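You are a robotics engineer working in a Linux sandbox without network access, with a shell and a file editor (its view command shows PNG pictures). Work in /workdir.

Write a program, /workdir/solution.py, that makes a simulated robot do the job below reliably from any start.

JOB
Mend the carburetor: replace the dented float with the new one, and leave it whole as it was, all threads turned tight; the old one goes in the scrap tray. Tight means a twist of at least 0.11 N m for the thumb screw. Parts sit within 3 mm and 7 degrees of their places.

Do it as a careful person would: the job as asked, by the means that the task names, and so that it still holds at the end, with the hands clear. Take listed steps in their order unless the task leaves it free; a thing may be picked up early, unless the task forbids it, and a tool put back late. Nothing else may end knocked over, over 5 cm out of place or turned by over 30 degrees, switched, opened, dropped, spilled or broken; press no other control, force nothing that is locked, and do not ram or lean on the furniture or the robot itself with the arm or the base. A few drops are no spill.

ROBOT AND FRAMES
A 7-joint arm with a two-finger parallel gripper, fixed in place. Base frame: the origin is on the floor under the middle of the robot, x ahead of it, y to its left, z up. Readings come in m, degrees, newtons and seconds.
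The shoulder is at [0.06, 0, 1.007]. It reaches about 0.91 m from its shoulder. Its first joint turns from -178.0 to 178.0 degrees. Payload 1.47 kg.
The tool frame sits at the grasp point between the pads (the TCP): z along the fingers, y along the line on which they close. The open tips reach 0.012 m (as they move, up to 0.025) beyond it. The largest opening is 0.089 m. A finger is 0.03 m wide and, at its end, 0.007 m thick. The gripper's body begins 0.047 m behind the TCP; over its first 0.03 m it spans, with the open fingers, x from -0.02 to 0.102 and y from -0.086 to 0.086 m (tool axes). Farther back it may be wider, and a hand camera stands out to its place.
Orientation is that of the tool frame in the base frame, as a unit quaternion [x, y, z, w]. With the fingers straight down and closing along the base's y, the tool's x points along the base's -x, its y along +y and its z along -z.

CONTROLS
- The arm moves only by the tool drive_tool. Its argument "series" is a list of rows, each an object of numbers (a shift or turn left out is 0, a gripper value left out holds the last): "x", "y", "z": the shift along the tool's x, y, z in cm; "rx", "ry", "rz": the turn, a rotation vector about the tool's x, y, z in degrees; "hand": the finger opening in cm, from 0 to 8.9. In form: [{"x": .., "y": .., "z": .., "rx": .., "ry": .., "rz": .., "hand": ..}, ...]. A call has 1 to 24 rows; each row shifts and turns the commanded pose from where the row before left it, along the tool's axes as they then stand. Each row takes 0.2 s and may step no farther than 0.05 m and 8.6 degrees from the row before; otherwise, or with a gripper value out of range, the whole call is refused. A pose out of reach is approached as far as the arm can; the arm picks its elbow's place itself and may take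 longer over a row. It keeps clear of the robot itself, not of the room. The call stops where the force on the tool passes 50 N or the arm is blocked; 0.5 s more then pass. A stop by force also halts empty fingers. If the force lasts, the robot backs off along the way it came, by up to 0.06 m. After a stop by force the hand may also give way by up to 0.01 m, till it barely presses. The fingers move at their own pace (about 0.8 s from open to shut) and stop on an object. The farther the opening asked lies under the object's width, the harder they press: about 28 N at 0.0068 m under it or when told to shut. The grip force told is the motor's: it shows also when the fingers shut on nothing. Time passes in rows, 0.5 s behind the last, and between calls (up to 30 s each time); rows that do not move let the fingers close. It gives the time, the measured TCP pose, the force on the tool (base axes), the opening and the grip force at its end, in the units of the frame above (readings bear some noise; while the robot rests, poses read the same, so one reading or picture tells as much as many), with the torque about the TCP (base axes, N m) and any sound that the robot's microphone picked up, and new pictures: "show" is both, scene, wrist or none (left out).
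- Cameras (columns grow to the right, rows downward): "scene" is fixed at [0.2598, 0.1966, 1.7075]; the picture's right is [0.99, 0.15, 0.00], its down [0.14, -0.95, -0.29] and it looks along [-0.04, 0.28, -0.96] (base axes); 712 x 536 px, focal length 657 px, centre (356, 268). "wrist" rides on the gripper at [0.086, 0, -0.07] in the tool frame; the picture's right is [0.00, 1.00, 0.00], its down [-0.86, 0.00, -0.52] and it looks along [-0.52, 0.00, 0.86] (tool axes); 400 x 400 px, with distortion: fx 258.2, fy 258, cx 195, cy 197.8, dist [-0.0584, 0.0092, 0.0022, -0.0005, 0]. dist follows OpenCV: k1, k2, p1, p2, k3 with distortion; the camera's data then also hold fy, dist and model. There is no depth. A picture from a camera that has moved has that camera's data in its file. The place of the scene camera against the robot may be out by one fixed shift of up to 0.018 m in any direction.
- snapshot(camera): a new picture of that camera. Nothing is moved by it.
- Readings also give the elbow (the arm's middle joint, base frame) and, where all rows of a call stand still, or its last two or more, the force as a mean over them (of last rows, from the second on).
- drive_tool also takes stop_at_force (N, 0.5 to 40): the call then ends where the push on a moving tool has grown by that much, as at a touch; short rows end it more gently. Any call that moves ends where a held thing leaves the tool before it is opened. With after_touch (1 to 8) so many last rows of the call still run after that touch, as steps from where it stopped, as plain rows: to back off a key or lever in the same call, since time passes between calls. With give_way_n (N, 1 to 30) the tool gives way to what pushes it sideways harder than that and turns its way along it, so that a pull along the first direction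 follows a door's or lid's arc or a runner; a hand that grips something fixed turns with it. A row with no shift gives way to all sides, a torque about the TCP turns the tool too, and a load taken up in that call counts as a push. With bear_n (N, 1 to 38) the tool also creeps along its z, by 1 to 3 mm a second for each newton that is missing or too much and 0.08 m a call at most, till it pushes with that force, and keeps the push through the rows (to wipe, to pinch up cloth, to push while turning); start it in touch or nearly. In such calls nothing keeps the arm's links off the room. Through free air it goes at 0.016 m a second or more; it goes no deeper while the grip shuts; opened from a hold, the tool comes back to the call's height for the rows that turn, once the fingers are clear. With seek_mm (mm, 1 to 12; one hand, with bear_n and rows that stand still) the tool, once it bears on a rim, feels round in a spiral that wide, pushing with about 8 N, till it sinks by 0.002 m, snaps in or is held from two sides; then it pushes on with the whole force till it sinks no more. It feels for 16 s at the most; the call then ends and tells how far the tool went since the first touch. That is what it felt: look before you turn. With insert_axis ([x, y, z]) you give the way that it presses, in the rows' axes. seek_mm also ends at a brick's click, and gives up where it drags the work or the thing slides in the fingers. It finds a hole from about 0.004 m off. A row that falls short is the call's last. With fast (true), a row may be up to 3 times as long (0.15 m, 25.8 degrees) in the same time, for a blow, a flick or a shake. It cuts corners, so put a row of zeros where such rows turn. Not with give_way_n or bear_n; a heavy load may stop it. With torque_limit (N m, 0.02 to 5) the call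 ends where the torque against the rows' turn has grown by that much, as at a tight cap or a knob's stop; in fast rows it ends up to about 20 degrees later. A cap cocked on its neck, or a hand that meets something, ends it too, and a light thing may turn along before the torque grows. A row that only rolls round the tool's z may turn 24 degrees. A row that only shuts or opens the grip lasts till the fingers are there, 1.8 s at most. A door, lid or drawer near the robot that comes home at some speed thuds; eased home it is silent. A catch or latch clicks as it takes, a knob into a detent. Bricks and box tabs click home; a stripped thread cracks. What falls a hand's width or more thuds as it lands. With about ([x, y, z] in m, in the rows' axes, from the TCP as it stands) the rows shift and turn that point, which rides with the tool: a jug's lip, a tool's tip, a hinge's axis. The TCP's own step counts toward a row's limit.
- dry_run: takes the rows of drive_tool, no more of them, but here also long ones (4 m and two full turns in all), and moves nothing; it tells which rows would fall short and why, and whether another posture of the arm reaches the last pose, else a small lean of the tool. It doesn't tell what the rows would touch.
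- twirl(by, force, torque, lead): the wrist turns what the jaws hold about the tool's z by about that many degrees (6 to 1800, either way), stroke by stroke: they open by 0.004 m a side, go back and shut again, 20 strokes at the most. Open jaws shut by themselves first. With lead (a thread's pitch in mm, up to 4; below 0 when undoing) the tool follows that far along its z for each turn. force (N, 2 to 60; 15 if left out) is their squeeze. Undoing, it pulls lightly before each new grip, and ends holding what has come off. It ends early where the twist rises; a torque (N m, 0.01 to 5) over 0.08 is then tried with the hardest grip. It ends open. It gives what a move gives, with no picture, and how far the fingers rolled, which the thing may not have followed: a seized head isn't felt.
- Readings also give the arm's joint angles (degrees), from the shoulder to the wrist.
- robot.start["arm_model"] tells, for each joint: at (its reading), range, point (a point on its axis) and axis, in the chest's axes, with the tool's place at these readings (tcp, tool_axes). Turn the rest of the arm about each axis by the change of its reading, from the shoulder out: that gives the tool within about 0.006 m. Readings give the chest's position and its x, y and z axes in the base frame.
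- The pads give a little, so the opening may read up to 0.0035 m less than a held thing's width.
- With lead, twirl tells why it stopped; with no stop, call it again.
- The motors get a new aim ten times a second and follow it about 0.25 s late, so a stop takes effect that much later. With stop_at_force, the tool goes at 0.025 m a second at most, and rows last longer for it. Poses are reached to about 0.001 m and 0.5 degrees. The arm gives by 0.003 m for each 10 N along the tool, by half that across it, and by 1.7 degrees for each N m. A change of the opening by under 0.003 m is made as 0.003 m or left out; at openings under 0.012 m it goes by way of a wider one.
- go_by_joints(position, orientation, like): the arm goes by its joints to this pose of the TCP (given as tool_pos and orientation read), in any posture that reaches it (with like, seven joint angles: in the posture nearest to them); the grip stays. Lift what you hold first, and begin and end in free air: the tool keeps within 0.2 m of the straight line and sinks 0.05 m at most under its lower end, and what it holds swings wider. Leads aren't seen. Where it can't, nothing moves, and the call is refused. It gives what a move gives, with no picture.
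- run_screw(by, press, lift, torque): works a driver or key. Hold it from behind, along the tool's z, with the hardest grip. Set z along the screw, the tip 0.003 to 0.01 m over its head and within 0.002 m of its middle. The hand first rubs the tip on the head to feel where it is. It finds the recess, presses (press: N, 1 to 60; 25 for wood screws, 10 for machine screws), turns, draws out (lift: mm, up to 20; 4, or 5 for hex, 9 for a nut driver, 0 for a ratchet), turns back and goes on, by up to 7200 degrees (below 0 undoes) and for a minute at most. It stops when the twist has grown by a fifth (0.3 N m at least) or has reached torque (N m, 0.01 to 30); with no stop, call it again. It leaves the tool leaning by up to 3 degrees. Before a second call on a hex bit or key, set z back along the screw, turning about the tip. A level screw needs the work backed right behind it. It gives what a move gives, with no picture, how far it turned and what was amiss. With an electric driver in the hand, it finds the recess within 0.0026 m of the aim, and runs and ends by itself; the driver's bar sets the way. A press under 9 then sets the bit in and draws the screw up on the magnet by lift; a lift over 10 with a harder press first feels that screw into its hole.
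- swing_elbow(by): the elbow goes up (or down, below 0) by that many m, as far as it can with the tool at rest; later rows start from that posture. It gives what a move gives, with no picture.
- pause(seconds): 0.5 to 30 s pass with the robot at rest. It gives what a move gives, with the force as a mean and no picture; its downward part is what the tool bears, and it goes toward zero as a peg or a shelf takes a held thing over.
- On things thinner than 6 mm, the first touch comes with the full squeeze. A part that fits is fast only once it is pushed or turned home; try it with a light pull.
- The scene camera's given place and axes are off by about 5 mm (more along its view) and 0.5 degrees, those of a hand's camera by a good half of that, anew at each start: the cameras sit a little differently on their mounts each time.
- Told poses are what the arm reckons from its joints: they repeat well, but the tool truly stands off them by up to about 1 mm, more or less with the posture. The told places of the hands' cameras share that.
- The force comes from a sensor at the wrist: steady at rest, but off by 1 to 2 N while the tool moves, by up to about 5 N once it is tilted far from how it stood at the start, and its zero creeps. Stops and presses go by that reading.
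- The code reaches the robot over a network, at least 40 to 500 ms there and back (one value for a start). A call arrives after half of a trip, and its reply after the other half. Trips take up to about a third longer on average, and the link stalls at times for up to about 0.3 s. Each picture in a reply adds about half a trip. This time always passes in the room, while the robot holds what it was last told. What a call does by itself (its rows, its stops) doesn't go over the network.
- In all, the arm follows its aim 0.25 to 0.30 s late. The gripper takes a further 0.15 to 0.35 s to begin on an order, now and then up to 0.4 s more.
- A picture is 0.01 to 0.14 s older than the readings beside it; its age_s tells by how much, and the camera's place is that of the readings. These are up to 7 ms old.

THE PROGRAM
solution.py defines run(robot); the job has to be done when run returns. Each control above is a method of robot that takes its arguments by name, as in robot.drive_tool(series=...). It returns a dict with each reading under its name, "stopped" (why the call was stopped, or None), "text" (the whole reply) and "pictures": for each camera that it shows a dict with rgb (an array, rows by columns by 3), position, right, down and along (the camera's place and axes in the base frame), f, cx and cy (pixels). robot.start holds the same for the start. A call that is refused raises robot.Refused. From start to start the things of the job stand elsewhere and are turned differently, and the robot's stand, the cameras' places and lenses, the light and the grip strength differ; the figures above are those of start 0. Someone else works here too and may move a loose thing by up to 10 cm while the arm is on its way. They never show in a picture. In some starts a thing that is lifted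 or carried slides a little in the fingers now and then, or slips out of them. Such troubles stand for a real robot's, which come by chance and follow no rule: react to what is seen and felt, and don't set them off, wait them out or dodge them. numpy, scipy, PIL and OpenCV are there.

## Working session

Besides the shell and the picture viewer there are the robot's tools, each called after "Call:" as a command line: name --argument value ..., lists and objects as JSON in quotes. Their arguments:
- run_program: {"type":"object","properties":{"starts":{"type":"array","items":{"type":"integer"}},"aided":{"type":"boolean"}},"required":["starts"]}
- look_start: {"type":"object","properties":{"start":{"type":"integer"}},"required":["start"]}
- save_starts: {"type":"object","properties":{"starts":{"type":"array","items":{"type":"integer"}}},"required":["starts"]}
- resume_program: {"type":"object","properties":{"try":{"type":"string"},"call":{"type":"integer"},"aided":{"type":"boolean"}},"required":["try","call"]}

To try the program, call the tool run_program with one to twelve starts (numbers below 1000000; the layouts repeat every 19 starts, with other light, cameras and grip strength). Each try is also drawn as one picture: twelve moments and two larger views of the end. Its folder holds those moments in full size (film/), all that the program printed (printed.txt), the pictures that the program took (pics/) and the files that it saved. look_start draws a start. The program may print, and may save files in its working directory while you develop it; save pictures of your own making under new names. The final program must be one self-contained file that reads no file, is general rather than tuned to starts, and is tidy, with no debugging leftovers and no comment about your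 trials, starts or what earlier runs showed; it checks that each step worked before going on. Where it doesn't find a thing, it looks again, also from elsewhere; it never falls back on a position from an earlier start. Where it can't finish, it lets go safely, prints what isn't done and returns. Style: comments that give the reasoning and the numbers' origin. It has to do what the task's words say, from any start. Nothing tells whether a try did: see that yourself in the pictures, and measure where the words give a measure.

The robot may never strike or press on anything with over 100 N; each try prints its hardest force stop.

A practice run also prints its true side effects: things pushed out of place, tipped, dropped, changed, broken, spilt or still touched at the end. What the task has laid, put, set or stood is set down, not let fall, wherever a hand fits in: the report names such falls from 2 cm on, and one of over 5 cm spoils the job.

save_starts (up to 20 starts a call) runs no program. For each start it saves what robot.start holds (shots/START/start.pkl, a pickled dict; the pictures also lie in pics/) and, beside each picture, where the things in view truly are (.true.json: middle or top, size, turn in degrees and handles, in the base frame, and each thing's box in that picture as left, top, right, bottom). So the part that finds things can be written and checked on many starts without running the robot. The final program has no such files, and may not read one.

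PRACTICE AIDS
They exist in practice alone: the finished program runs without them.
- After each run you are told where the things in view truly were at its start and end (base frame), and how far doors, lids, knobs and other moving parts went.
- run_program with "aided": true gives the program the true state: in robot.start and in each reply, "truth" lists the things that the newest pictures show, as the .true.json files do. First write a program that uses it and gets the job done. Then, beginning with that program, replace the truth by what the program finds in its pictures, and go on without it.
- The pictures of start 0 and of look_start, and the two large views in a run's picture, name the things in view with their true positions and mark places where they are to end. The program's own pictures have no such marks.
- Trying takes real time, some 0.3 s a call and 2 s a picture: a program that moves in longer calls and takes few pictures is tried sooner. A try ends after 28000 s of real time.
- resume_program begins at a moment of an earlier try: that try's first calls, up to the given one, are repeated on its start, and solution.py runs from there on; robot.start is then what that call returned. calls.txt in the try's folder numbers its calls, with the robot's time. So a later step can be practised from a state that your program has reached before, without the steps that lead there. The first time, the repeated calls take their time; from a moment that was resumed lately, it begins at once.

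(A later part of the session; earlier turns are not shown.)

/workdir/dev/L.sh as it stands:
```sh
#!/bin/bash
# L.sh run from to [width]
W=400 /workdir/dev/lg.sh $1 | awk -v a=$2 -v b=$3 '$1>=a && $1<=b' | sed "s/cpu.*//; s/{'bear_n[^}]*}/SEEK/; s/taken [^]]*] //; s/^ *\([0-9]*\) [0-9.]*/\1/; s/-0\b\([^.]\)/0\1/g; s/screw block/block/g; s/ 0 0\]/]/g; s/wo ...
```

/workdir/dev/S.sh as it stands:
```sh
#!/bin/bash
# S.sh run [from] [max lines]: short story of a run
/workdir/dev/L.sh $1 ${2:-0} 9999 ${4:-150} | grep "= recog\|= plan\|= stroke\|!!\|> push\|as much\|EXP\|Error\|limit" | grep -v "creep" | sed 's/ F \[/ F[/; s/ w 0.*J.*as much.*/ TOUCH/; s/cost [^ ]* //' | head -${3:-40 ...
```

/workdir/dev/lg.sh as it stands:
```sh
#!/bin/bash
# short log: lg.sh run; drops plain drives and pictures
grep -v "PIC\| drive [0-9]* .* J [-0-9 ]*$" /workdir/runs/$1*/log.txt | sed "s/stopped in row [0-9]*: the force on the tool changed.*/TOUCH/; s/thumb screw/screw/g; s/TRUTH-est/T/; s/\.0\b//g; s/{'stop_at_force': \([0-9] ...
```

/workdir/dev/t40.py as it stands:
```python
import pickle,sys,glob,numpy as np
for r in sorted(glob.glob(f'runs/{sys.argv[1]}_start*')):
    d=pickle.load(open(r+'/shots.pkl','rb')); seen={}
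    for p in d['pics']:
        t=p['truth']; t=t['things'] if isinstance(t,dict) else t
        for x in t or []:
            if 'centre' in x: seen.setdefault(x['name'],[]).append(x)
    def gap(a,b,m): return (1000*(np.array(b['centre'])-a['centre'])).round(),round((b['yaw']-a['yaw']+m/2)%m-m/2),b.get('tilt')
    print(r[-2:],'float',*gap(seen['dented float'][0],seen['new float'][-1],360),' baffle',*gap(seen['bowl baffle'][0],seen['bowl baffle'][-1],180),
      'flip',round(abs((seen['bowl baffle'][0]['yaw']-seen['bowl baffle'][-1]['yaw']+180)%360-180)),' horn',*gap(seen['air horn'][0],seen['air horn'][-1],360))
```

View /workdir/runs/043_start115/film.png

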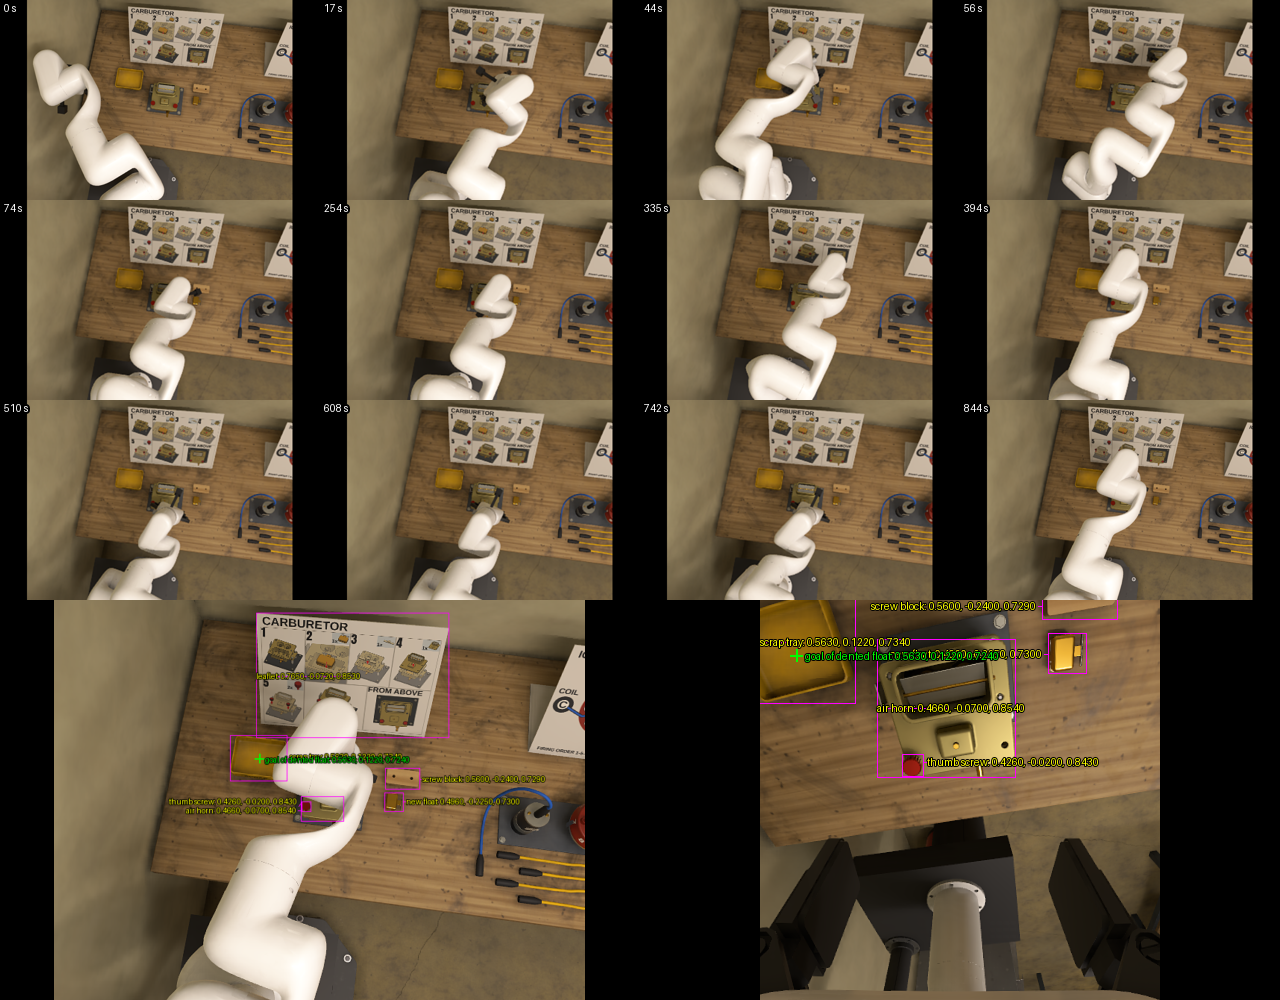

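```bash
cd /workdir && dev/L.sh 043_start115 50 92 190 | grep -v "search\|PIC" | head -50; echo ======; dev/L.sh 043_start119 128 210 200 | grep -v "search\|PIC" | head -90
```

```text
50 twirl 0  [50 -39.4 47.1 | -129.4 -1.1 -179.6] F [0.1, 0, 0] w 0.02 J 3 -9 -21 141 -4 49 -156 it has come off its thread and is still held {'ft_torque': [0.01, 0.02, 0], 'grip_force': 27.9
51 > put Seat
55 drive 22 [98.9 -28.7 61.6 | 111.4 -0.5 -180] F [0.3, 0.2, 0.2] w 0 J -8 -6 -16 136 -2 50 -45 the held thing left the tool; 
55 !! put Seat Trouble it slipped out of the fingers
55 > locate screw
68 = refine screw [61.9 -21.6 -98.3 | 85.2 -90 -100.5] sup 0.97 seen 0.95 col 0.96 T [-0. 0.1 1.3] yaw 75 tilt 90 
68 = recognise screw [61.9 -21.6 -98.3 | 85.2 -90 -100.5] 0.97 
68 = plan screw Seat None 
68 > locate screw
79 = refine screw [62.2 -21.7 -98.1 | 85.8 -90 -101.2] sup 0.92 seen 0.93 col 0.95 T [-0.3 0.2 1.1] yaw 75 tilt 90 
79 = recognise screw [62.2 -21.7 -98.1 | 85.8 -90 -101.2] 0.92 
79 = plan screw Seat None 
79 > push_out screw
79 = stroke screw [91.5 9.3 -75.7 | 29.9 15 -160][91.2 -108.7 -75.7 | 29.9 15 -160] 
87 > locate screw
======
136 = refit block True [172.9 94.2 -115 | 175.2] sup 0.97 seen 0.74 col 1.00 T [-0.9 -0.8 0.4] yaw -5 tilt 0 
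136 = refine screw [151.1 96.8 -85 | -177.2] sup 0.76 seen 0.92 col 0.94 T [-1. -0.5 0.3] yaw -124 tilt 0 
136 #### STEP 3 lift off the air horn
136 > bring air horn Parking
137 = plan air horn Parking grip [0 31 39.6 | 180 0 180] cost 0+4+2 tool [0 31 39.6 | 180 0 180] to [-245 -54 -75.4 | 180 0 180] open 0.06 -> Parking 
137 > pick air horn
142 = confirm air horn True [0 0 0 | 0] d [ 0.8 -0.1 -0. ] 0.1 sup 0.87 seen 0.92 col 0.65 T [-0.4 -0.5 0.9] yaw 0 tilt 0
145 = confirm air horn True [0.4 -0.1 0 | 0] d [0.4 0.1 0. ] 0.1 sup 0.83 seen 0.86 col 0.62 T [-0.6 -0.6 0.9] yaw 0 tilt 0
147 > put Parking
151 drive 7 [-140.9 -43.7 55.2 | 179.9 -0.1 -179.8] F [-0.1, 0.4, -2.9] w 0.048 J 10 -3 21 133 2 49 -60 {'heard': 'thud'}
159 = regard [0.1 -31 39 | 180 0 180] (0.16 [-0.1 0.2 0.4] 0) (0.16 [-0. -0.9 9.5] -0.6) T [11.2 0.3 6.2] yaw 1 tilt 50 
160 drive 12 f5 [-245 -53 -41.6 | 180 0 -180] F [0, -0.4, -0.9] w 0.048 J 20 19 22 126 -12 37 -39 TOUCH
160 !! put Parking Stuck the air horn met something on its way down
161 > put Parking
166 = regard [0.1 -31 39 | 180 0 180] (0.19 [ 0.1 -0.6 9.7] 0) (0.19 [ 0. -0.6 9.8] -0.1) T [11.4 0.6 6.4] yaw 1 tilt 50 
167 drive 12 f5 [-119.9 -104.9 -41.9 | 180 0.2 179.9] F [0.1, 0.3, -2.3] w 0.048 J 11 0 22 151 0 29 -56 TOUCH
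167 !! put Parking Stuck the air horn met something on its way down
168 > put Anywhere
180 = regard [0.1 -31 39 | 180 0 180] (0.17 [ 0. -0.6 12.3] 0) (0.18 [ 0. -0.1 3.7] -1.2) T [ -5.7 -10.1 5.9] yaw -120 tilt 50 
181 drive 12 f5 [281.8 -26.1 -42.2 | 60 0 -179.9] F [0, 0.2, -1.9] w 0.048 J -18 11 -10 137 4 33 -1 TOUCH
181 !! put Anywhere Stuck the air horn met something on its way down
182 > put Anywhere
187 = regard [0.1 -31 39 | 180 0 180] (0.18 [ 0.3 -0.9 11.3] 0) (0.17 [-0. -0.9 9.1] -1.9) T [ -6. -10. 6.9] yaw -120 tilt 50 
189 drive 15 f5 [257.8 200.4 -42.3 | 60 0 -179.9] F [0.3, 0.3, -1.3] w 0.048 J -12 43 -6 85 5 52 11 TOUCH
189 !! put Anywhere Stuck the air horn met something on its way down
191 #### STEP 3 lift off the air horn
191 > bring air horn Parking
191 > put Parking
198 = regard [0.1 -31 39 | 180 0 180] (0.17 [-0. -1.3 10.5] 0) (0.18 [ 0. -1.4 10.5] 0.1) T [11.2 0.1 5.8] yaw 0 tilt 50 
199 drive 12 f5 [244.5 -99.5 -42.2 | 179.6 0 -180] F [-0.6, 0.4, -1.9] w 0.048 J -36 -2 8 154 1 29 -118 TOUCH
199 !! put Parking Stuck the air horn met something on its way down
200 > put Parking
200 !! put Parking Cramped there is no room to put the air horn down
200 > put Anywhere
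205 = regard [0.1 -31 39 | 180 0 180] (0.19 [-0.1 -0.7 11.9] 0) (0.19 [-0. -0.6 4. ] -0.9) T [ 5.9 -9.7 5.9] yaw -60 tilt 50 
206 drive 12 f5 [153.1 -120.6 -41.7 | 120.1 0.2 179.7] F [-0.1, 0.3, -3] w 0.048 J -33 -13 21 164 9 29 -50 TOUCH
206 !! put Anywhere Stuck the air horn met something on its way down
207 > put Anywhere
207 !! put Anywhere Cramped there is no room to put the air horn down
207 > put Anywhere
207 !! put Anywhere Cramped there is no room to put the air horn down
207 > put Anywhere
207 !! put Anywhere Cramped there is no room to put the air horn down
207 > put Anywhere
207 !! put Anywhere Cramped there is no room to put the air horn down
207 > put Anywhere
207 !! put Anywhere Cramped there is no room to put the air horn down
207 > put Anywhere
207 !! put Anywhere Cramped there is no room to put the air horn down
```

```bash
cd /workdir && dev/L.sh 043_start116 135 152 200 | grep -v "search\|PIC" | head -30; dev/S.sh 043_start116 148 45 210
```

```text
139 = confirm air horn True [0 0 0 | 0] d [ 0.6 -0.3 -0. ] 0.1 sup 0.72 seen 0.92 col 0.76 T [ 1.5 -0.3 0.7] yaw 0 tilt 0
142 = confirm air horn True [0.3 -0.1 0 | 0] d [ 0.5 -0.1 -0. ] 0.1 sup 0.75 seen 0.90 col 0.65 T [ 1.2 -0.3 0.7] yaw 0 tilt 0
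144 > put Parking
148 drive 7 [-121.8 -30.1 57 | -180 0.1 180] F [-0.1, 0.1, -0.5] w 0 J 69 12 5 115 -1 53 -60 the held thing left the tool; 
148 !! put Parking Trouble it slipped out of the fingers
148 > locate air horn
148 !! put Parking Trouble it slipped out of the fingers
158 = recognise air horn [-230.6 -34 -86 | 30.5 -0.4 15.1] 0.60 
171 = recognise air horn [-230.6 -33.8 -85.6 | 30.4 -0.7 15.4] 0.56 
186 = recognise air horn [-0.1 12 -8.7 | -179.5] 0.40 
205 = recognise air horn [-85 284.6 -115 | 71.8] 0.26 
217 = recognise air horn [0.5 10.4 -1.3 | -89.4] 0.39 
229 = recognise air horn [22.8 6.6 -57 | 179] 0.36 
239 = recognise air horn [-230.6 -33.9 -85.6 | 30.4 -0.5 15.3] 0.58 
256 = recognise air horn [62.5 278.5 -115 | 171.3] 0.30 
273 = recognise air horn [61.5 272.8 -115 | 169.9] 0.27 
288 = recognise air horn [-1.6 29.1 -3.9 | 90.5] 0.37 
308 = recognise air horn [-131.9 353.2 -125.3 | -9.3] 0.27 
320 = recognise air horn [23.9 28.8 -115 | -90.1] 0.38 
332 = recognise air horn [-0.5 12.4 -7.8 | -179.4] 0.43 
354 = recognise air horn [-103.5 307.4 -115 | -11.1] 0.21 
367 = recognise air horn [-230.3 -33.9 -85.5 | 30.4 -0.6 15.5] 0.59 
399 = recognise scrap tray [-336.9 48.5 -115 | -158.8] 0.74 
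400 = plan air horn Parking grip [0 31 39.6 | 180 0 180] tool [-240.8 -17.3 -39.7 | -149.5 0.4 164.9] to [-140 -99 -75.4 | 180 0 180] open 0.06 -> Parking 
411 !! pick air horn Missed the fingers did not close on the air horn
425 = recognise air horn [-230.6 -33.9 -86 | 30.4 -0.4 15.1] 0.60 
437 = recognise air horn [-230.4 -33.8 -86 | 30.4 -0.4 15.1] 0.61 
446 = recognise air horn [-230.6 -33.9 -85.8 | 30.4 -0.4 15.1] 0.63 
461 = recognise air horn [-230.3 -33.8 -85.9 | 30.4 -0.4 15.1] 0.60 
470 = recognise air horn [-230.7 -34.1 -85.9 | 30.6 -0.4 15.1] 0.64 
485 = recognise air horn [-230.8 -34 -86.1 | 30.5 -0.4 15.1] 0.63 
494 = recognise air horn [-230.5 -34.2 -86.3 | 30.5 -0.4 15.1] 0.61 
509 = recognise air horn [-230.4 -33.8 -86 | 30.4 -0.4 15.1] 0.60 
518 = recognise air horn [-230.6 -34 -86 | 30.5 -0.4 15.1] 0.64 
530 = recognise air horn [-230.5 -34 -86.1 | 30.4 -0.4 15.1] 0.60 
539 = recognise air horn [-230.6 -33.9 -86.1 | 30.6 -0.4 15.1] 0.60 
554 = recognise air horn [-0.7 32.1 -67.1 | -0.1] 0.38 
563 = recognise air horn [-230.8 -33.9 -85.9 | 30.5 -0.4 15.1] 0.63 
578 = recognise air horn [23.9 28.9 -115 | -0.1] 0.34 
587 = recognise air horn [-230.3 -34 -86 | 30.5 -0.4 15.1] 0.61 
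612 = recognise air horn [-103.8 307.1 -115 | -10.8] 0.22 
624 = recognise air horn [-230.5 -33.8 -85.8 | 30.4 -0.4 15.1] 0.59 
633 = recognise air horn [-230.7 -34 -85.7 | 30.5 -0.4 15.1] 0.55 
643 = recognise scrap tray [-337.3 49 -115 | -158.7] 0.82 
644 = plan air horn Parking grip [0 31 39.6 | 180 0 180] tool [-241 -17.4 -39.6 | -149.4 0.4 164.9] to [-140 -99 -75.4 | 180 0 180] open 0.06 -> Parking 
655 !! pick air horn Missed the fingers did not close on the air horn
669 = recognise air horn [-230.4 -33.9 -85.7 | 30.4 -0.4 15.1] 0.60 
681 = recognise air horn [-230.4 -33.9 -86 | 30.4 -0.4 15.1] 0.60 
690 = recognise air horn [-230.6 -34.1 -86.1 | 30.5 -0.4 15.1] 0.64 
702 = recognise air horn [-230.4 -33.9 -86 | 30.4 -0.4 15.1] 0.60 
714 = recognise air horn [-230.7 -33.8 -85.8 | 30.5 -0.4 15.1] 0.61 
```

```bash
cd /workdir && cat src/20_parts.py | sed -n 1,176p; dev/L.sh 043_start119 145 160 220; dev/L.sh 043_start116 142 158 220 | cut -c1-200 | head -24; cat dev/t30.py
```

```text
# --------------------------------------------------------------------------
# Shapes. Sizes are in mm, measured on the parts in rectified pictures and by touch.
# --------------------------------------------------------------------------

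def outline(half_x, half_y, radius, z, x=0.0, y=0.0, steps=6):
    """Corners of a rounded rectangle (or a circle), anticlockwise."""
    corners = []
    for k, (sx, sy) in enumerate([(1, 1), (-1, 1), (-1, -1), (1, -1)]):
        a = np.radians(90 * k + np.linspace(1, 89, steps))
        corners.append(np.c_[x + sx * (half_x - radius) + radius * np.cos(a),
                             y + sy * (half_y - radius) + radius * np.sin(a), np.full(steps, z)])
    return np.vstack(corners) * MM


def circle(radius, z, x=0.0, y=0.0):
    return outline(radius, radius, radius, z, x, y)


def prism(half_x, half_y, radius, z0, z1, x=0.0, y=0.0, bevel=0.0):
    """An upright prism with rounded corners; `bevel` rounds its upper and lower edges."""
    rings = []
    for a in np.radians([0, 30, 60, 90] if bevel else [0]):
        inset, drop = bevel * (1 - np.cos(a)), bevel * (1 - np.sin(a))
        rings += [outline(half_x - inset, half_y - inset, radius - inset, z, x, y) for z in (z0 + drop, z1 - drop)]
    return np.vstack(rings)


def cylinder(radius, z0, z1, x=0.0, y=0.0):
    return prism(radius, radius, radius, z0, z1, x, y)


def box(x0, x1, y0, y1, z0, z1):
    return np.array(list(itertools.product((x0, x1), (y0, y1), (z0, z1)))) * MM


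class Solid:
    """A convex body. `cue` names the colour measure that is high inside its silhouette; without one it only hides."""

    def __init__(self, points, cue=None):
        self.points, self.cue = points, cue
        self.faces = np.unique(ConvexHull(points).equations.round(6), axis=0)

    def hides(self, eye, points, slack):
        """Which sight lines from the eye to the points run through the body, grown by `slack`."""
        normals, offsets = self.faces[:, :3], self.faces[:, 3] - slack
        start, rate = normals @ eye + offsets, (points - eye) @ normals.T
        share = -start / np.where(np.abs(rate) < 1e-9, 1e-9, rate)
        enter = np.where(rate < 0, share, 0.0).max(axis=1)
        leave = np.where(rate >= 0, share, 1.0).min(axis=1)
        return enter < np.minimum(leave, 1.0)

    def distance(self, points):
        """Distance to the farthest face plane: negative inside, never more than the true distance outside."""
        return (points @ self.faces[:, :3].T + self.faces[:, 3]).max(axis=1)


@dataclass(eq=False)
class Shape:
    name: str
    solids: list
    rims: list = ()         # level closed curves, each with the cue that is high inside it
    cue: str = None         # the colour by which it is searched for
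    ups: list = (UP,)       # its own directions that can point up when it lies still, the handiest first
    pinches: list = ()      # places between two parallel faces: middle (mm), closing line, width (mm), dislike
    turns: int = 1          # it looks the same this many times in a turn about its z
    drab: bool = False      # its colour is too near the bench's or the floor's to search by

    @cached_property
    def points(self):
        return np.vstack([solid.points for solid in self.solids])

    @cached_property
    def inner(self):
        """Points well inside its two main bodies, where its colour is sampled."""
        return np.vstack([share * solid.points + (1 - share) * solid.points.mean(axis=0)
                          for solid in self.solids[:2] for share in (0.4, 0.8)])

    def bottom(self, T):
        return place(T, self.points)[:, 2].min()

    def stood(self, T, level):
        """The pose T, raised or lowered until the shape touches that level."""
        return shifted(T, (level - self.bottom(T)) * UP)

    def settled(self, T):
        """How it would lie when let go in the pose T: the index in `ups`, the pose, and how far it has to tip."""
        tips = [(lean(S @ inverse(turned_up(up))), k, S) for k, up in enumerate(self.ups) for S in self.alike(T)]
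        tip, k, S = min(tips, key=lambda option: option[0])
        return k, frame(turned_up(S[:3, :3] @ self.ups[k])[:3, :3] @ S[:3, :3], T[:3, 3]), tip

    def alike(self, T):
        return [T @ pose(yaw=360.0 * k / self.turns) for k in range(self.turns)]


X, Y, Z = np.eye(3)

# The carburetor's frame: origin in the middle of the body's top face, x along the two screws, y towards the barrels.
BENCH_Z = -115 * MM
SCREW_HOLES = [(50, -40), (-50, -40)]
DOWELS = [(50, 10), (-50, 48)]
BOWL_RIM = np.array([(40, 0, 0), (-40, 0, 0), (-40, -16, 0), (-47.5, -16, 0), (-47.5, -32, 0), (-40, -32, 0),
                     (-40, -51.7, 0), (40, -51.7, 0), (40, -32, 0), (47.5, -32, 0), (47.5, -16, 0), (40, -16, 0)]) * MM

BODY = Shape("carburetor body",
             [Solid(prism(59.2, 59.2, 9, -12, -0.2), "any")] + [Solid(cylinder(3, 0, 6, *d)) for d in DOWELS],
             [(BOWL_RIM, "dark")] + [(circle(18, 0, x, 31), "dark") for x in (-20, 20)]
             + [(circle(2.8, 0, *h), "dark") for h in SCREW_HOLES], cue="olive")

# The air horn is the bowl's lid: a plate with a throat, by which it is carried, and a dome with a vent.
HORN = Shape("air horn",
             [Solid(prism(60, 60, 8, 0, 6.3, bevel=2), "any"), Solid(prism(42, 24, 9.6, 6, 36.7, 0, 31), "any"),
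              Solid(prism(19, 14, 5, 6, 21, 0, -24)), Solid(cylinder(3, 21, 27, 0, -24))],
             [(outline(38, 20, 7, 36.7, 0, 31), "any")] + [(circle(3.5, 6, *h), "dark") for h in SCREW_HOLES + DOWELS],
             cue="olive", pinches=[((0, 31, 24.5), Y, 48, 0)], drab=True)

# A screw's origin is the middle of its knurled head, so that it is the same in a grip whichever way it points.
SCREW = Shape("thumb screw",
              [Solid(cylinder(9.8, -6, 6), "red"), Solid(cylinder(6.5, -12, -6), "red"),
               Solid(cylinder(2.4, -26, -12), "red")],
              cue="red", ups=(X, -Z), turns=24,
              pinches=[((0, 0, 0), Y, 20, 0), ((0, 0, -3), Y, 20, 15), ((0, 0, -10), Z, 32.5, 40)])
# Heights of the head's middle: tight and standing on its thread's start (over the body), parked (over the bench).
SCREW_TIGHT_Z, SCREW_START_Z, SCREW_PARKED_Z = 18 * MM, 24.5 * MM, 30 * MM
SCREW_PITCH = 1 * MM
# Half as much again as the 0.11 N m that the job asks for, as a margin for the torque sensor's noise.
TIGHT = 0.17

# The baffle is a bar with a knob; its origin is the middle of the knob.
BAFFLE = Shape("baffle",
               [Solid(box(-46.4, 46.4, -7, 7, -12, -8), "any"), Solid(box(-10.9, 10.9, -7, 7, -8, 8), "any")],
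               [(outline(46.4, 7, 0.2, -8), "pale"), (outline(10.9, 7, 0.2, 8), "pale")],
               cue="pale", ups=(Z, Y, -Z), turns=2,
               pinches=[((0, 0, 2), X, 22, 0), ((0, 0, -2), Y, 14, 0), ((0, 0, -2), Z, 20, 20),
                        ((34, 0, -10), Z, 4, 60)])
BAFFLE_HOME = pose(0, -24 * MM, 6.6 * MM)


def float_shape(name, cue, edges):
    """A float's origin is the middle of its body; its hinge pin lies towards +y, above the middle."""
    return Shape(name, [Solid(prism(20.8, 13.8, 5, -10.3, 10.3, bevel=3.6), edges),
                        Solid(box(-7, 7, 14, 24.3, 2, 3.4), edges),
                        Solid(cylinder(1.3, -18.3, 18.3, 2.7, 25.6)[:, ::-1], "pale")],
                 cue=cue, ups=(Z, Y, -Z, X, -X),
                 pinches=[((0, 3, 0), X, 42, 0), ((0, 0, 0), Z, 20.5, 0), ((0, 6.5, 0), Y, 40.7, 60)])


NEW_FLOAT = float_shape("new float", "brass", "brass")
OLD_FLOAT = float_shape("dented float", "brown", "any")
FLOAT_HOME = pose(0, -33.6 * MM, -19.2 * MM)

# The block for the screws and the tray have their origins on the bench.
BLOCK_HOLES = [(22, 0), (-22, 0)]
BLOCK = Shape("screw block", [Solid(prism(40, 20, 4, 0, 17.8))],
              [(outline(40, 20, 4, 18), "light")] + [(circle(3.2, 18, *h), "dark") for h in BLOCK_HOLES],
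              cue="pine", turns=2, drab=True)
TRAY_FLOOR = 4 * MM
TRAY = Shape("scrap tray", [Solid(prism(64.5, 49.5, 9, 0, 26.5), "any")], cue="yellow", turns=2)


def fingertip_reach(opening):
    """How far the tips stand beyond the TCP: the fingers swing on an arc (touched on a bench)."""
    return np.interp(opening, np.array([0, 15, 28, 40, 55, 70, 89]) * MM,
                     np.array([24.3, 25.2, 25.0, 24.2, 22.2, 18.6, 12.3]) * MM)


def hand_boxes(opening):
    """The hand in the tool frame, from pictures and by touch: its fingers, their links, and what lies behind them."""
    tip, gap = fingertip_reach(opening) / MM, opening / MM / 2
    finger = [box(-15, 15, gap, gap + 7, tip - 8, tip), box(-15, 15, gap, gap + 14, tip - 36, tip - 8)]
    links = [box(-17, 17, gap, gap + 30, tip - 50, tip - 36), box(-19, 19, gap, gap + 42, -95, tip - 50)]
    # Palm, knuckles, camera, a lug opposite the camera, and the round wrist, which widens farther back.
    body = [box(-22, 22, -55, 55, -140, -47), box(-8, 8, -57 - 0.66 * gap, 57 + 0.66 * gap, -95, tip - 62),
            box(42, 104, -24, 24, -125, -47), box(-54, -22, -26, 26, -140, -83)]
    body += [box(-x, x, -y, y, back, front) * (wider, wider, 1) for x, y in ((43, 15), (36, 27), (27, 36), (15, 43))
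             for back, front, wider in ((-140, -80, 1.0), (-260, -140, 1.25))]
    return [b * (1, s, 1) for b in finger for s in (1, -1)], [b * (1, s, 1) for b in links for s in (1, -1)], body
145 = confirm air horn True [0.4 -0.1 0 | 0] d [0.4 0.1 0. ] 0.1 sup 0.83 seen 0.86 col 0.62 T [-0.6 -0.6 0.9] yaw 0 tilt 0
147 > put Parking
151 drive 7 [-140.9 -43.7 55.2 | 179.9 -0.1 -179.8] F [-0.1, 0.4, -2.9] w 0.048 J 10 -3 21 133 2 49 -60 {'heard': 'thud'}
159 = regard [0.1 -31 39 | 180 0 180] (0.16 [-0.1 0.2 0.4] 0) (0.16 [-0. -0.9 9.5] -0.6) T [11.2 0.3 6.2] yaw 1 tilt 50 
160 drive 12 f5 [-245 -53 -41.6 | 180 0 -180] F [0, -0.4, -0.9] w 0.048 J 20 19 22 126 -12 37 -39 TOUCH
160 !! put Parking Stuck the air horn met something on its way down
142 = confirm air horn True [0.3 -0.1 0 | 0] d [ 0.5 -0.1 -0. ] 0.1 sup 0.75 seen 0.90 col 0.65 T [ 1.2 -0.3 0.7] yaw 0 tilt 0
144 > put Parking
148 drive 7 [-121.8 -30.1 57 | -180 0.1 180] F [-0.1, 0.1, -0.5] w 0 J 69 12 5 115 -1 53 -60 the held thing left the tool; 
148 !! put Parking Trouble it slipped out of the fingers
148 > locate air horn
152 = search air horn [-231.4 -34 -96.7 | 31.5]0.44 [-232 -33.3 -96.7 | -58.8]0.32 
158 = search air horn [-231.4 -34 -96.7 | 31.5]0.44 [-232 -33.3 -96.7 | -58.8]0.32 
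158 = refine air horn [-230.6 -34 -86 | 30.5 -0.4 15.1] sup 0.60 seen 1.00 col 0.69 T [ -2.6 7.1 -29.6] yaw -149 tilt 165 
158 = recognise air horn [-230.6 -34 -86 | 30.5 -0.4 15.1] 0.60 
import sys,time,warnings; warnings.simplefilter('ignore'); args=sys.argv[1:]; sys.argv=['x']
exec(open('dev/rep.py').read())
ims=[];lab=[]
for run,ns in eval(args[0]):
    D,V=load(run)
    for n in ns:
        i=min(range(len(V)),key=lambda k:abs(D['pics'][k]['n']-n)); ims.append(draw(V[i],[(SH[a],T) for a,T in D['pics'][i]['fits']],whole=True,size=400)); lab.append(f"{run[-2:]} {D['pics'][i]['n']}")
mont(ims,4,'v/m.png',1,lab)
```

```bash
cd /workdir && OMP_NUM_THREADS=1 timeout 560 python3 -u dev/t30.py "[('043_start119',[145,159,166,180]),('043_start116',[152,155,158,408]),('043_start115',[62,68,79,129])]"
```

```text
(no output)
```

View /workdir/v/m.png

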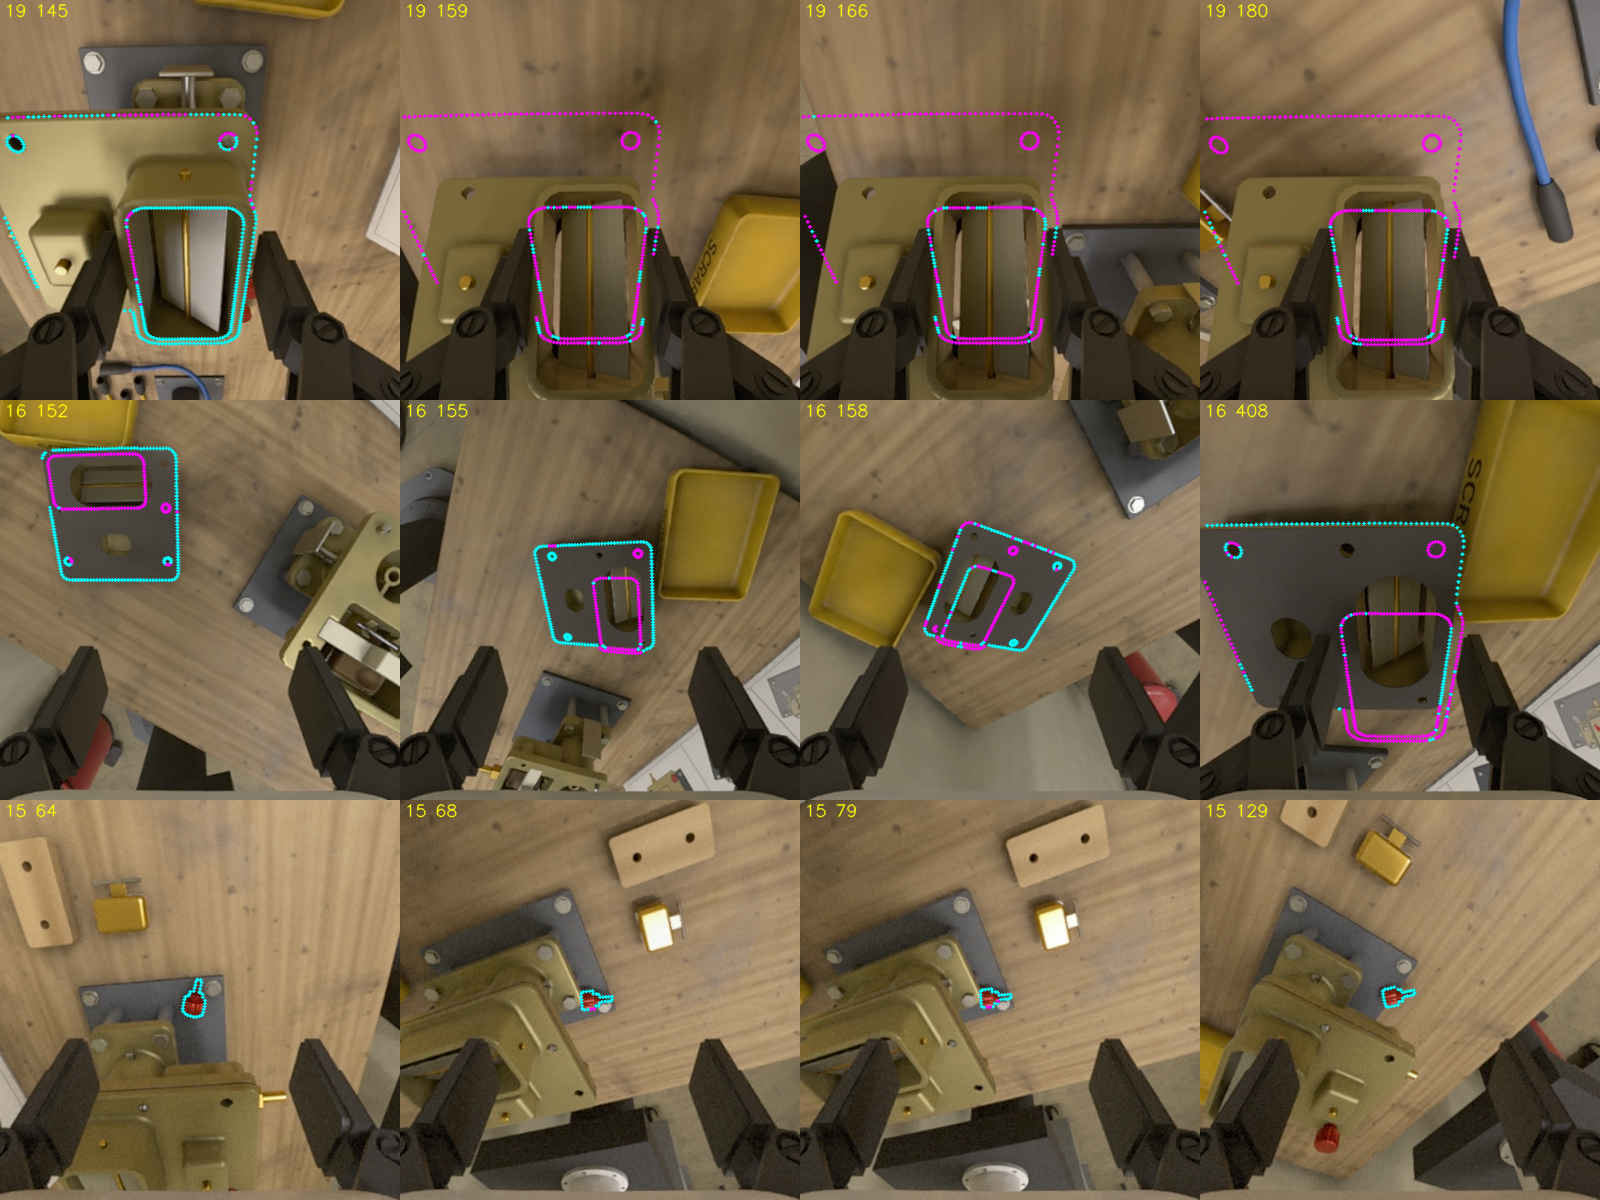

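```bash
cd /workdir && sed -n 1,400p runs/043_start120/log.txt | awk '$1>=252 && $1<=275' | grep -v "search" | cut -c1-330 | head -40; awk '$1>=252 && $1<=262' runs/043_start120/log.txt | cut -c1-300; python3 dev/t40.py 043 2>&1 | tail -14
```

```text
 252  808.7     drive 4 {'stop_at_force': 14} [0.5 30.7 53.9 | 179.9 0.3 -180.0] F [0.5, 0.0, -4.8] w 0.0479 J 33 13 21 115 -6 53 -77  
 252  808.7   > put Parking
 255  810.4     drive 1  [0.4 30.7 61.7 | 179.9 0.3 179.9] F [0.1, -0.2, -5.1] w 0.0479 J 33 12 22 115 -6 54 -77  
 256  812.6     drive 7  [-139.9 -40.5 61.2 | -179.9 0.1 -179.8] F [0.0, -0.4, -5.0] w 0.0479 J 42 8 30 121 -5 53 -60  
 257  814.6     drive 4  [-139.7 -40.4 -22.4 | -179.9 0.0 -179.9] F [0.1, -0.3, -0.5] w 0.0376 J 48 17 24 125 -10 40 -56 stopped in row 4: the held thing left the tool; the commanded pose is now the measured one {'stopped in row 4': 'the held thing left the tool; the commanded pose is now the measured one'}
 257  814.6   !! put Parking Trouble it slipped out of the fingers
 257  814.6   > locate air horn
 259  815.7     drive 11  [-139.4 -42.1 -21.0 | 178.6 -0.7 -179.8] F [0.1, 0.0, -0.6] w 0.0 J 47 16 24 126 -9 40 -56 stopped in row 1: the held thing left the tool; the commanded pose is now the measured one {'stopped in row 1': 'the held thing left the tool; the commanded pose is now the measured one'}
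 259  815.7   !! locate air horn Trouble the arm met something
 259  815.7   > locate air horn
 261  818.9     drive 11  [-129.2 -90.6 62.6 | 118.1 -24.7 -179.8] F [-1.0, 1.3, -1.3] w 0.0 J 44 -16 32 153 24 17 -18  
 262  820.8     drive 1  [-129.3 -90.4 62.6 | 118.1 -24.7 -179.8] F [-1.2, 1.3, -1.3] w 0.0876 J 44 -16 32 153 24 17 -18  
 263  821.8     PIC 54
 265  826.2     drive 12  [-170.8 -75.8 59.9 | -167.2 -4.7 179.9] F [0.0, 0.0, -0.7] w 0.0876 J 50 4 26 126 4 49 -75  
 266  827.2     PIC 55
 268  832.1     drive 19  [-119.3 -47.5 60.7 | 42.7 -4.9 -179.9] F [-0.1, -0.5, -1.2] w 0.0876 J 50 4 22 126 -8 50 79  
 269  833.0     PIC 56
 269  833.0       = refine air horn [-142.0 -67.6 -111.1 | 2.2 -4.0 0.3] sup 0.95 seen 1.00 col 0.62 TRUTH-est [0.4 1.6 0.8] yaw 2 tilt 4 cpu 1.9
 269  833.0     = recognise air horn [-142.0 -67.6 -111.1 | 2.2 -4.0 0.3] 0.95 cpu 4.6
 269  833.0 #### STEP 4 lift out the baffle
 271  839.6 drive 4  [-8.0 -4.6 102.9 | 28.9 -14.9 179.9] F [-0.3, -0.5, -1.2] w 0.0876 J 44 0 17 123 -18 55 87  
 272  840.6 PIC 57
 274  843.5 drive 9  [2.0 -9.0 102.3 | 99.0 -15.2 -179.7] F [-0.9, 0.5, -1.1] w 0.0876 J 46 -8 8 136 2 37 -2  
 275  844.5 PIC 58
 252  808.7     drive 4 {'stop_at_force': 14} [0.5 30.7 53.9 | 179.9 0.3 -180.0] F [0.5, 0.0, -4.8] w 0.0479 J 33 13 21 115 -6 53 -77  
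 252  808.7   > put Parking
 255  810.4     drive 1  [0.4 30.7 61.7 | 179.9 0.3 179.9] F [0.1, -0.2, -5.1] w 0.0479 J 33 12 22 115 -6 54 -77  
 256  812.6     drive 7  [-139.9 -40.5 61.2 | -179.9 0.1 -179.8] F [0.0, -0.4, -5.0] w 0.0479 J 42 8 30 121 -5 53 -60  
 257  814.6     drive 4  [-139.7 -40.4 -22.4 | -179.9 0.0 -179.9] F [0.1, -0.3, -0.5] w 0.0376 J 48 17 24 125 -10 40 -56 stopped in row 4: the held thing left the tool; the commanded pose is now the measured one {'stopped in row 4': 'the held thing left the tool; the commanded pose is now the measur
 257  814.6   !! put Parking Trouble it slipped out of the fingers
 257  814.6   > locate air horn
 259  815.7     drive 11  [-139.4 -42.1 -21.0 | 178.6 -0.7 -179.8] F [0.1, 0.0, -0.6] w 0.0 J 47 16 24 126 -9 40 -56 stopped in row 1: the held thing left the tool; the commanded pose is now the measured one {'stopped in row 1': 'the held thing left the tool; the commanded pose is now the measured o
 259  815.7   !! locate air horn Trouble the arm met something
 259  815.7   > locate air horn
 261  818.9     drive 11  [-129.2 -90.6 62.6 | 118.1 -24.7 -179.8] F [-1.0, 1.3, -1.3] w 0.0 J 44 -16 32 153 24 17 -18  
 262  820.8     drive 1  [-129.3 -90.4 62.6 | 118.1 -24.7 -179.8] F [-1.2, 1.3, -1.3] w 0.0876 J 44 -16 32 153 24 17 -18  
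09 float [ 2. -1.  0.] 0 0  baffle [1. 0. 0.] 0 0 flip 0  horn [0. 0. 0.] 0 0
10 float [0. 0. 0.] 0 0  baffle [1. 0. 0.] 0 0 flip 0  horn [0. 0. 0.] 0 0
11 float [0. 1. 0.] 0 0  baffle [0. 1. 0.] 0 0 flip 0  horn [0. 0. 0.] 0 0
12 float [1. 0. 0.] 0 0  baffle [0. 0. 0.] 0 0 flip 0  horn [0. 0. 0.] 0 0
13 float [0. 0. 0.] 1 0  baffle [0. 0. 0.] 0 0 flip 0  horn [0. 0. 0.] 0 0
14 float [0. 0. 0.] -1 0  baffle [0. 1. 0.] 0 0 flip 0  horn [0. 0. 0.] 0 0
Traceback (most recent call last):
  File "/workdir/dev/t40.py", line 9, in <module>
    print(r[-2:],'float',*gap(seen['dented float'][0],seen['new float'][-1],360),' baffle',*gap(seen['bowl baffle'][0],seen['bowl baffle'][-1],180),
                              ~~~~^^^^^^^^^^^^^^^^
KeyError: 'dented float'
```

```bash
cd /workdir && cat src/10_geometry.py; grep -n "^def \|^class \|^[A-Z_]* =" src/30_vision.py; cat dev/rep.py
```

```text
import itertools
from collections import namedtuple
from contextlib import suppress
from dataclasses import dataclass
from functools import cached_property, lru_cache

import cv2
import numpy as np
from scipy.fft import fft2, ifft2
from scipy.ndimage import gaussian_filter
from scipy.optimize import least_squares
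from scipy.sparse.csgraph import dijkstra
from scipy.spatial import ConvexHull
from scipy.spatial.transform import Rotation

MM = 0.001
UP = np.array([0.0, 0.0, 1.0])


class Trouble(Exception):
    """A step did not work; the caller looks again and tries anew."""


class Missed(Trouble):
    """The part was not got hold of."""


class Cramped(Trouble):
    """In its present grip the part cannot be put where it should go."""


class Stuck(Trouble):
    """The part does not go down into its place."""


class OutOfReach(Trouble):
    """The arm cannot take the hand where it should go."""


class Lost(Trouble):
    """A thing was not found anywhere."""


# --------------------------------------------------------------------------
# Poses (4 x 4 matrices, metres and degrees)
# --------------------------------------------------------------------------

def pose(x=0.0, y=0.0, z=0.0, yaw=0.0, pitch=0.0, roll=0.0):
    return frame(Rotation.from_euler("ZYX", [yaw, pitch, roll], degrees=True).as_matrix(), [x, y, z])


def frame(axes, origin):
    T = np.eye(4)
    T[:3, :3], T[:3, 3] = axes, origin
    return T


def inverse(T):
    return frame(T[:3, :3].T, -T[:3, :3].T @ T[:3, 3])


def place(T, points):
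    return np.asarray(points, float) @ T[:3, :3].T + T[:3, 3]


def shifted(T, by):
    return frame(T[:3, :3], T[:3, 3] + by)


def at_height(T, z):
    return shifted(T, (z - T[2, 3]) * UP)


def at_height_all(points, z):
    return points * (1, 1, 0) + z * UP


def turn_matrix(rotation_vector):
    return Rotation.from_rotvec(rotation_vector).as_matrix()


def turn_vector(axes):
    return Rotation.from_matrix(axes).as_rotvec()


def unit(vector):
    return vector / np.linalg.norm(vector)


def rounded(matrix):
    """A key under which nearly equal matrices meet."""
    return tuple(np.round(100 * matrix).astype(int).flat)


def wrap(angle):
    return (angle + 180.0) % 360.0 - 180.0


def bearing(v):
    return np.degrees(np.arctan2(v[1], v[0]))


def turn_about(axis, start, end):
    """The angle from one direction to another, both square to the axis."""
    return np.degrees(np.arctan2(np.cross(start, end) @ axis, start @ end))


def corner(a, b, opposite):
    """A triangle's angle between the sides a and b."""
    return np.degrees(np.arccos((a * a + b * b - opposite * opposite) / (2 * a * b)))


def lean(T):
    """Angle between a part's z and the vertical."""
    return np.degrees(np.arccos(np.clip(T[2, 2], -1.0, 1.0)))


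def apart(A, B):
    """Distance and angle between two poses."""
    return np.linalg.norm(A[:3, 3] - B[:3, 3]), np.degrees(np.linalg.norm(turn_vector(A[:3, :3].T @ B[:3, :3])))


def between(A, B, share):
    return frame(A[:3, :3] @ turn_matrix(share * turn_vector(A[:3, :3].T @ B[:3, :3])),
                 A[:3, 3] + share * (B[:3, 3] - A[:3, 3]))


def turned_up(direction):
    """The smallest turn that makes a direction point up."""
    axis = np.cross(direction, UP)
    angle = np.arctan2(np.linalg.norm(axis), np.dot(direction, UP))
    axis = axis / np.linalg.norm(axis) if np.linalg.norm(axis) > 1e-9 else np.array([1.0, 0.0, 0.0])
    return frame(turn_matrix(axis * angle), np.zeros(3))


def hand_down(position, side, tilt=0.0):
    """Fingers down, the camera towards the bearing `side`. A tilt of 31 degrees makes it look straight down."""
    return pose(*position, yaw=side, roll=180.0) @ pose(pitch=tilt)


5:def tint(r, g, b):
10:def brownness(r, g, b):
18:CUES = {
33:def camera_pose(picture):
38:def bench_colour(pictures):
47:class View:
142:NO_FIT = Fit(None)
145:LYING = np.array([0.02, 0.02, 1e-5, 1e-4, 1e-4, 0.5])
146:LEVEL = np.array([0.02, 0.02, 0.01, 1e-4, 1e-4, 0.5])
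147:LOOSE = np.array([0.02, 0.02, 0.01, 0.3, 0.3, 0.5])
150:PINCHED = np.array([0.0003, 0.0005, 0.005, 0.003, 0.1, 0.003])
153:def along_curve(points, pixels):
167:def visible_edges(shape, T, view, blockers):
197:def find_edges(view, cue, pixels, normals, reach):
213:def colour_seen(shape, T, views, blockers=()):
218:def red_spill(T, views, blockers):
233:def fit(shape, T, views, freedom=LYING, axes=np.eye(3), reaches=(8, 6, 4, 3, 2.5), blockers=()):
270:class Chart:
318:def candidates(shape, view, level, up, count, blockers):
354:def calibrate(views):
exec(open('dev/off.py').read())
SH={s.name:s for s in (BODY,HORN,SCREW,BAFFLE,NEW_FLOAT,OLD_FLOAT,BLOCK,TRAY)}
def load(run):
    D=pickle.load(open(f'runs/{run}/shots.pkl','rb'))
    V=[View(p['pic'],D['wood'].get(p['cam'],bench_colour([p['pic']])),camera_pose(p['pic'])@(D['correction'] if p['cam']=='wrist' else np.eye(4)),p['tool'] if p['cam']=='wrist' else None,p['w']) for p in D['pics']]
    return D,V
def byn(D,n): return [i for i,p in enumerate(D['pics']) if p['n']==n][0]
def show(run,ns,whole=False,cols=4,size=400):
    D,V=load(run); idx=[byn(D,n) for n in ns]
    mont([draw(V[i],[(SH[a],T) for a,T in D['pics'][i]['fits']],whole=whole,size=size) for i in idx],cols,'v/m.png',1,[f"{n} {D['pics'][i]['tag']}" for n,i in zip(ns,idx)])
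def state(run,k,opening=.05):
    st=pickle.load(open(f'runs/{run}/state{k}.pkl','rb')); a=Arm.__new__(Arm); a.shoulder=np.array([.06,0,1.007]); a.opening=opening; a.held_width=None; a.aim=a.tool=hand_down([.4,0,1.1],1.234); a.reply={'joint angles':[0]*7}; a.wound_up=lambda:False; a.reaches=lambda p:True
    w=Repair(a); b=w.bench=Bench.__new__(Bench); b.front=-.214; b.__dict__.update(st['bench']); b.bulk=[Solid(place(b.frame,c)) for c in b.BULK]; b.heights=b.fixed
    for t,x in zip(w.things+[w.body],st['things']): t.__dict__.update(x)
    return w
if __name__=='__main__' and len(sys.argv)>2:
    show(sys.argv[1],eval(sys.argv[2]),len(sys.argv)>3 and sys.argv[3]=='w',size=int(sys.argv[4]) if len(sys.argv)>4 else 400)
def remap(w):
    """restamps the carburetor of an old state with the present FITTINGS"""
    b=w.bench; C=b.frame; a=np.arange(1000)*MM-.5; m=(np.abs(a)[None,:]<.095)&(np.abs(a)[:,None]<.1); b.fixed=b.fixed.copy(); b.fixed[m]=b.z
    for c in b.FITTINGS+[BODY.solids[0].points]: b.stamp(b.fixed,place(C,c),2)
    for d in BODY.solids[1:]: b.stamp(b.fixed,place(C,d.points),1)
    cv2.fillPoly(b.fixed,[b.cells(place(C,box(-38.4,38.4,-50.4,-1,0,0)[[0,2,6,4]]))],float(C[2,3]-30.5*MM)); return w
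def dropstate(run,trial):
    w=remap(state(run,2)); T=pickle.load(open(f'runs/{run}/drop{trial}.pkl','rb'))
    for t,x in zip(w.things+[w.body],T): t.__dict__.update(x)
    return w
def simulate(w,t,goal,n=8):
    seq=[]
    for _ in range(n):
        try: m=w.plan(t,goal)
        except Trouble: m=None
        if m is None: return seq+['FAIL']
        a,b=m.start.pose@m.grip.tool,m.end.pose@m.grip.tool
        seq.append(type(m.goal).__name__[:3]+('*' if m.thing is not t else '')+'%d/%d s%d/%d'%(180-lean(a),180-lean(b),w.strain(a),w.strain(b)))
        if m.goal is goal: return seq
        P=m.end.pose; m.thing.pose=P if isinstance(m.goal,Seat) else m.thing.shape.stood(m.thing.shape.settled(P)[1],w.bench.z)
    return seq+['FAIL']
```

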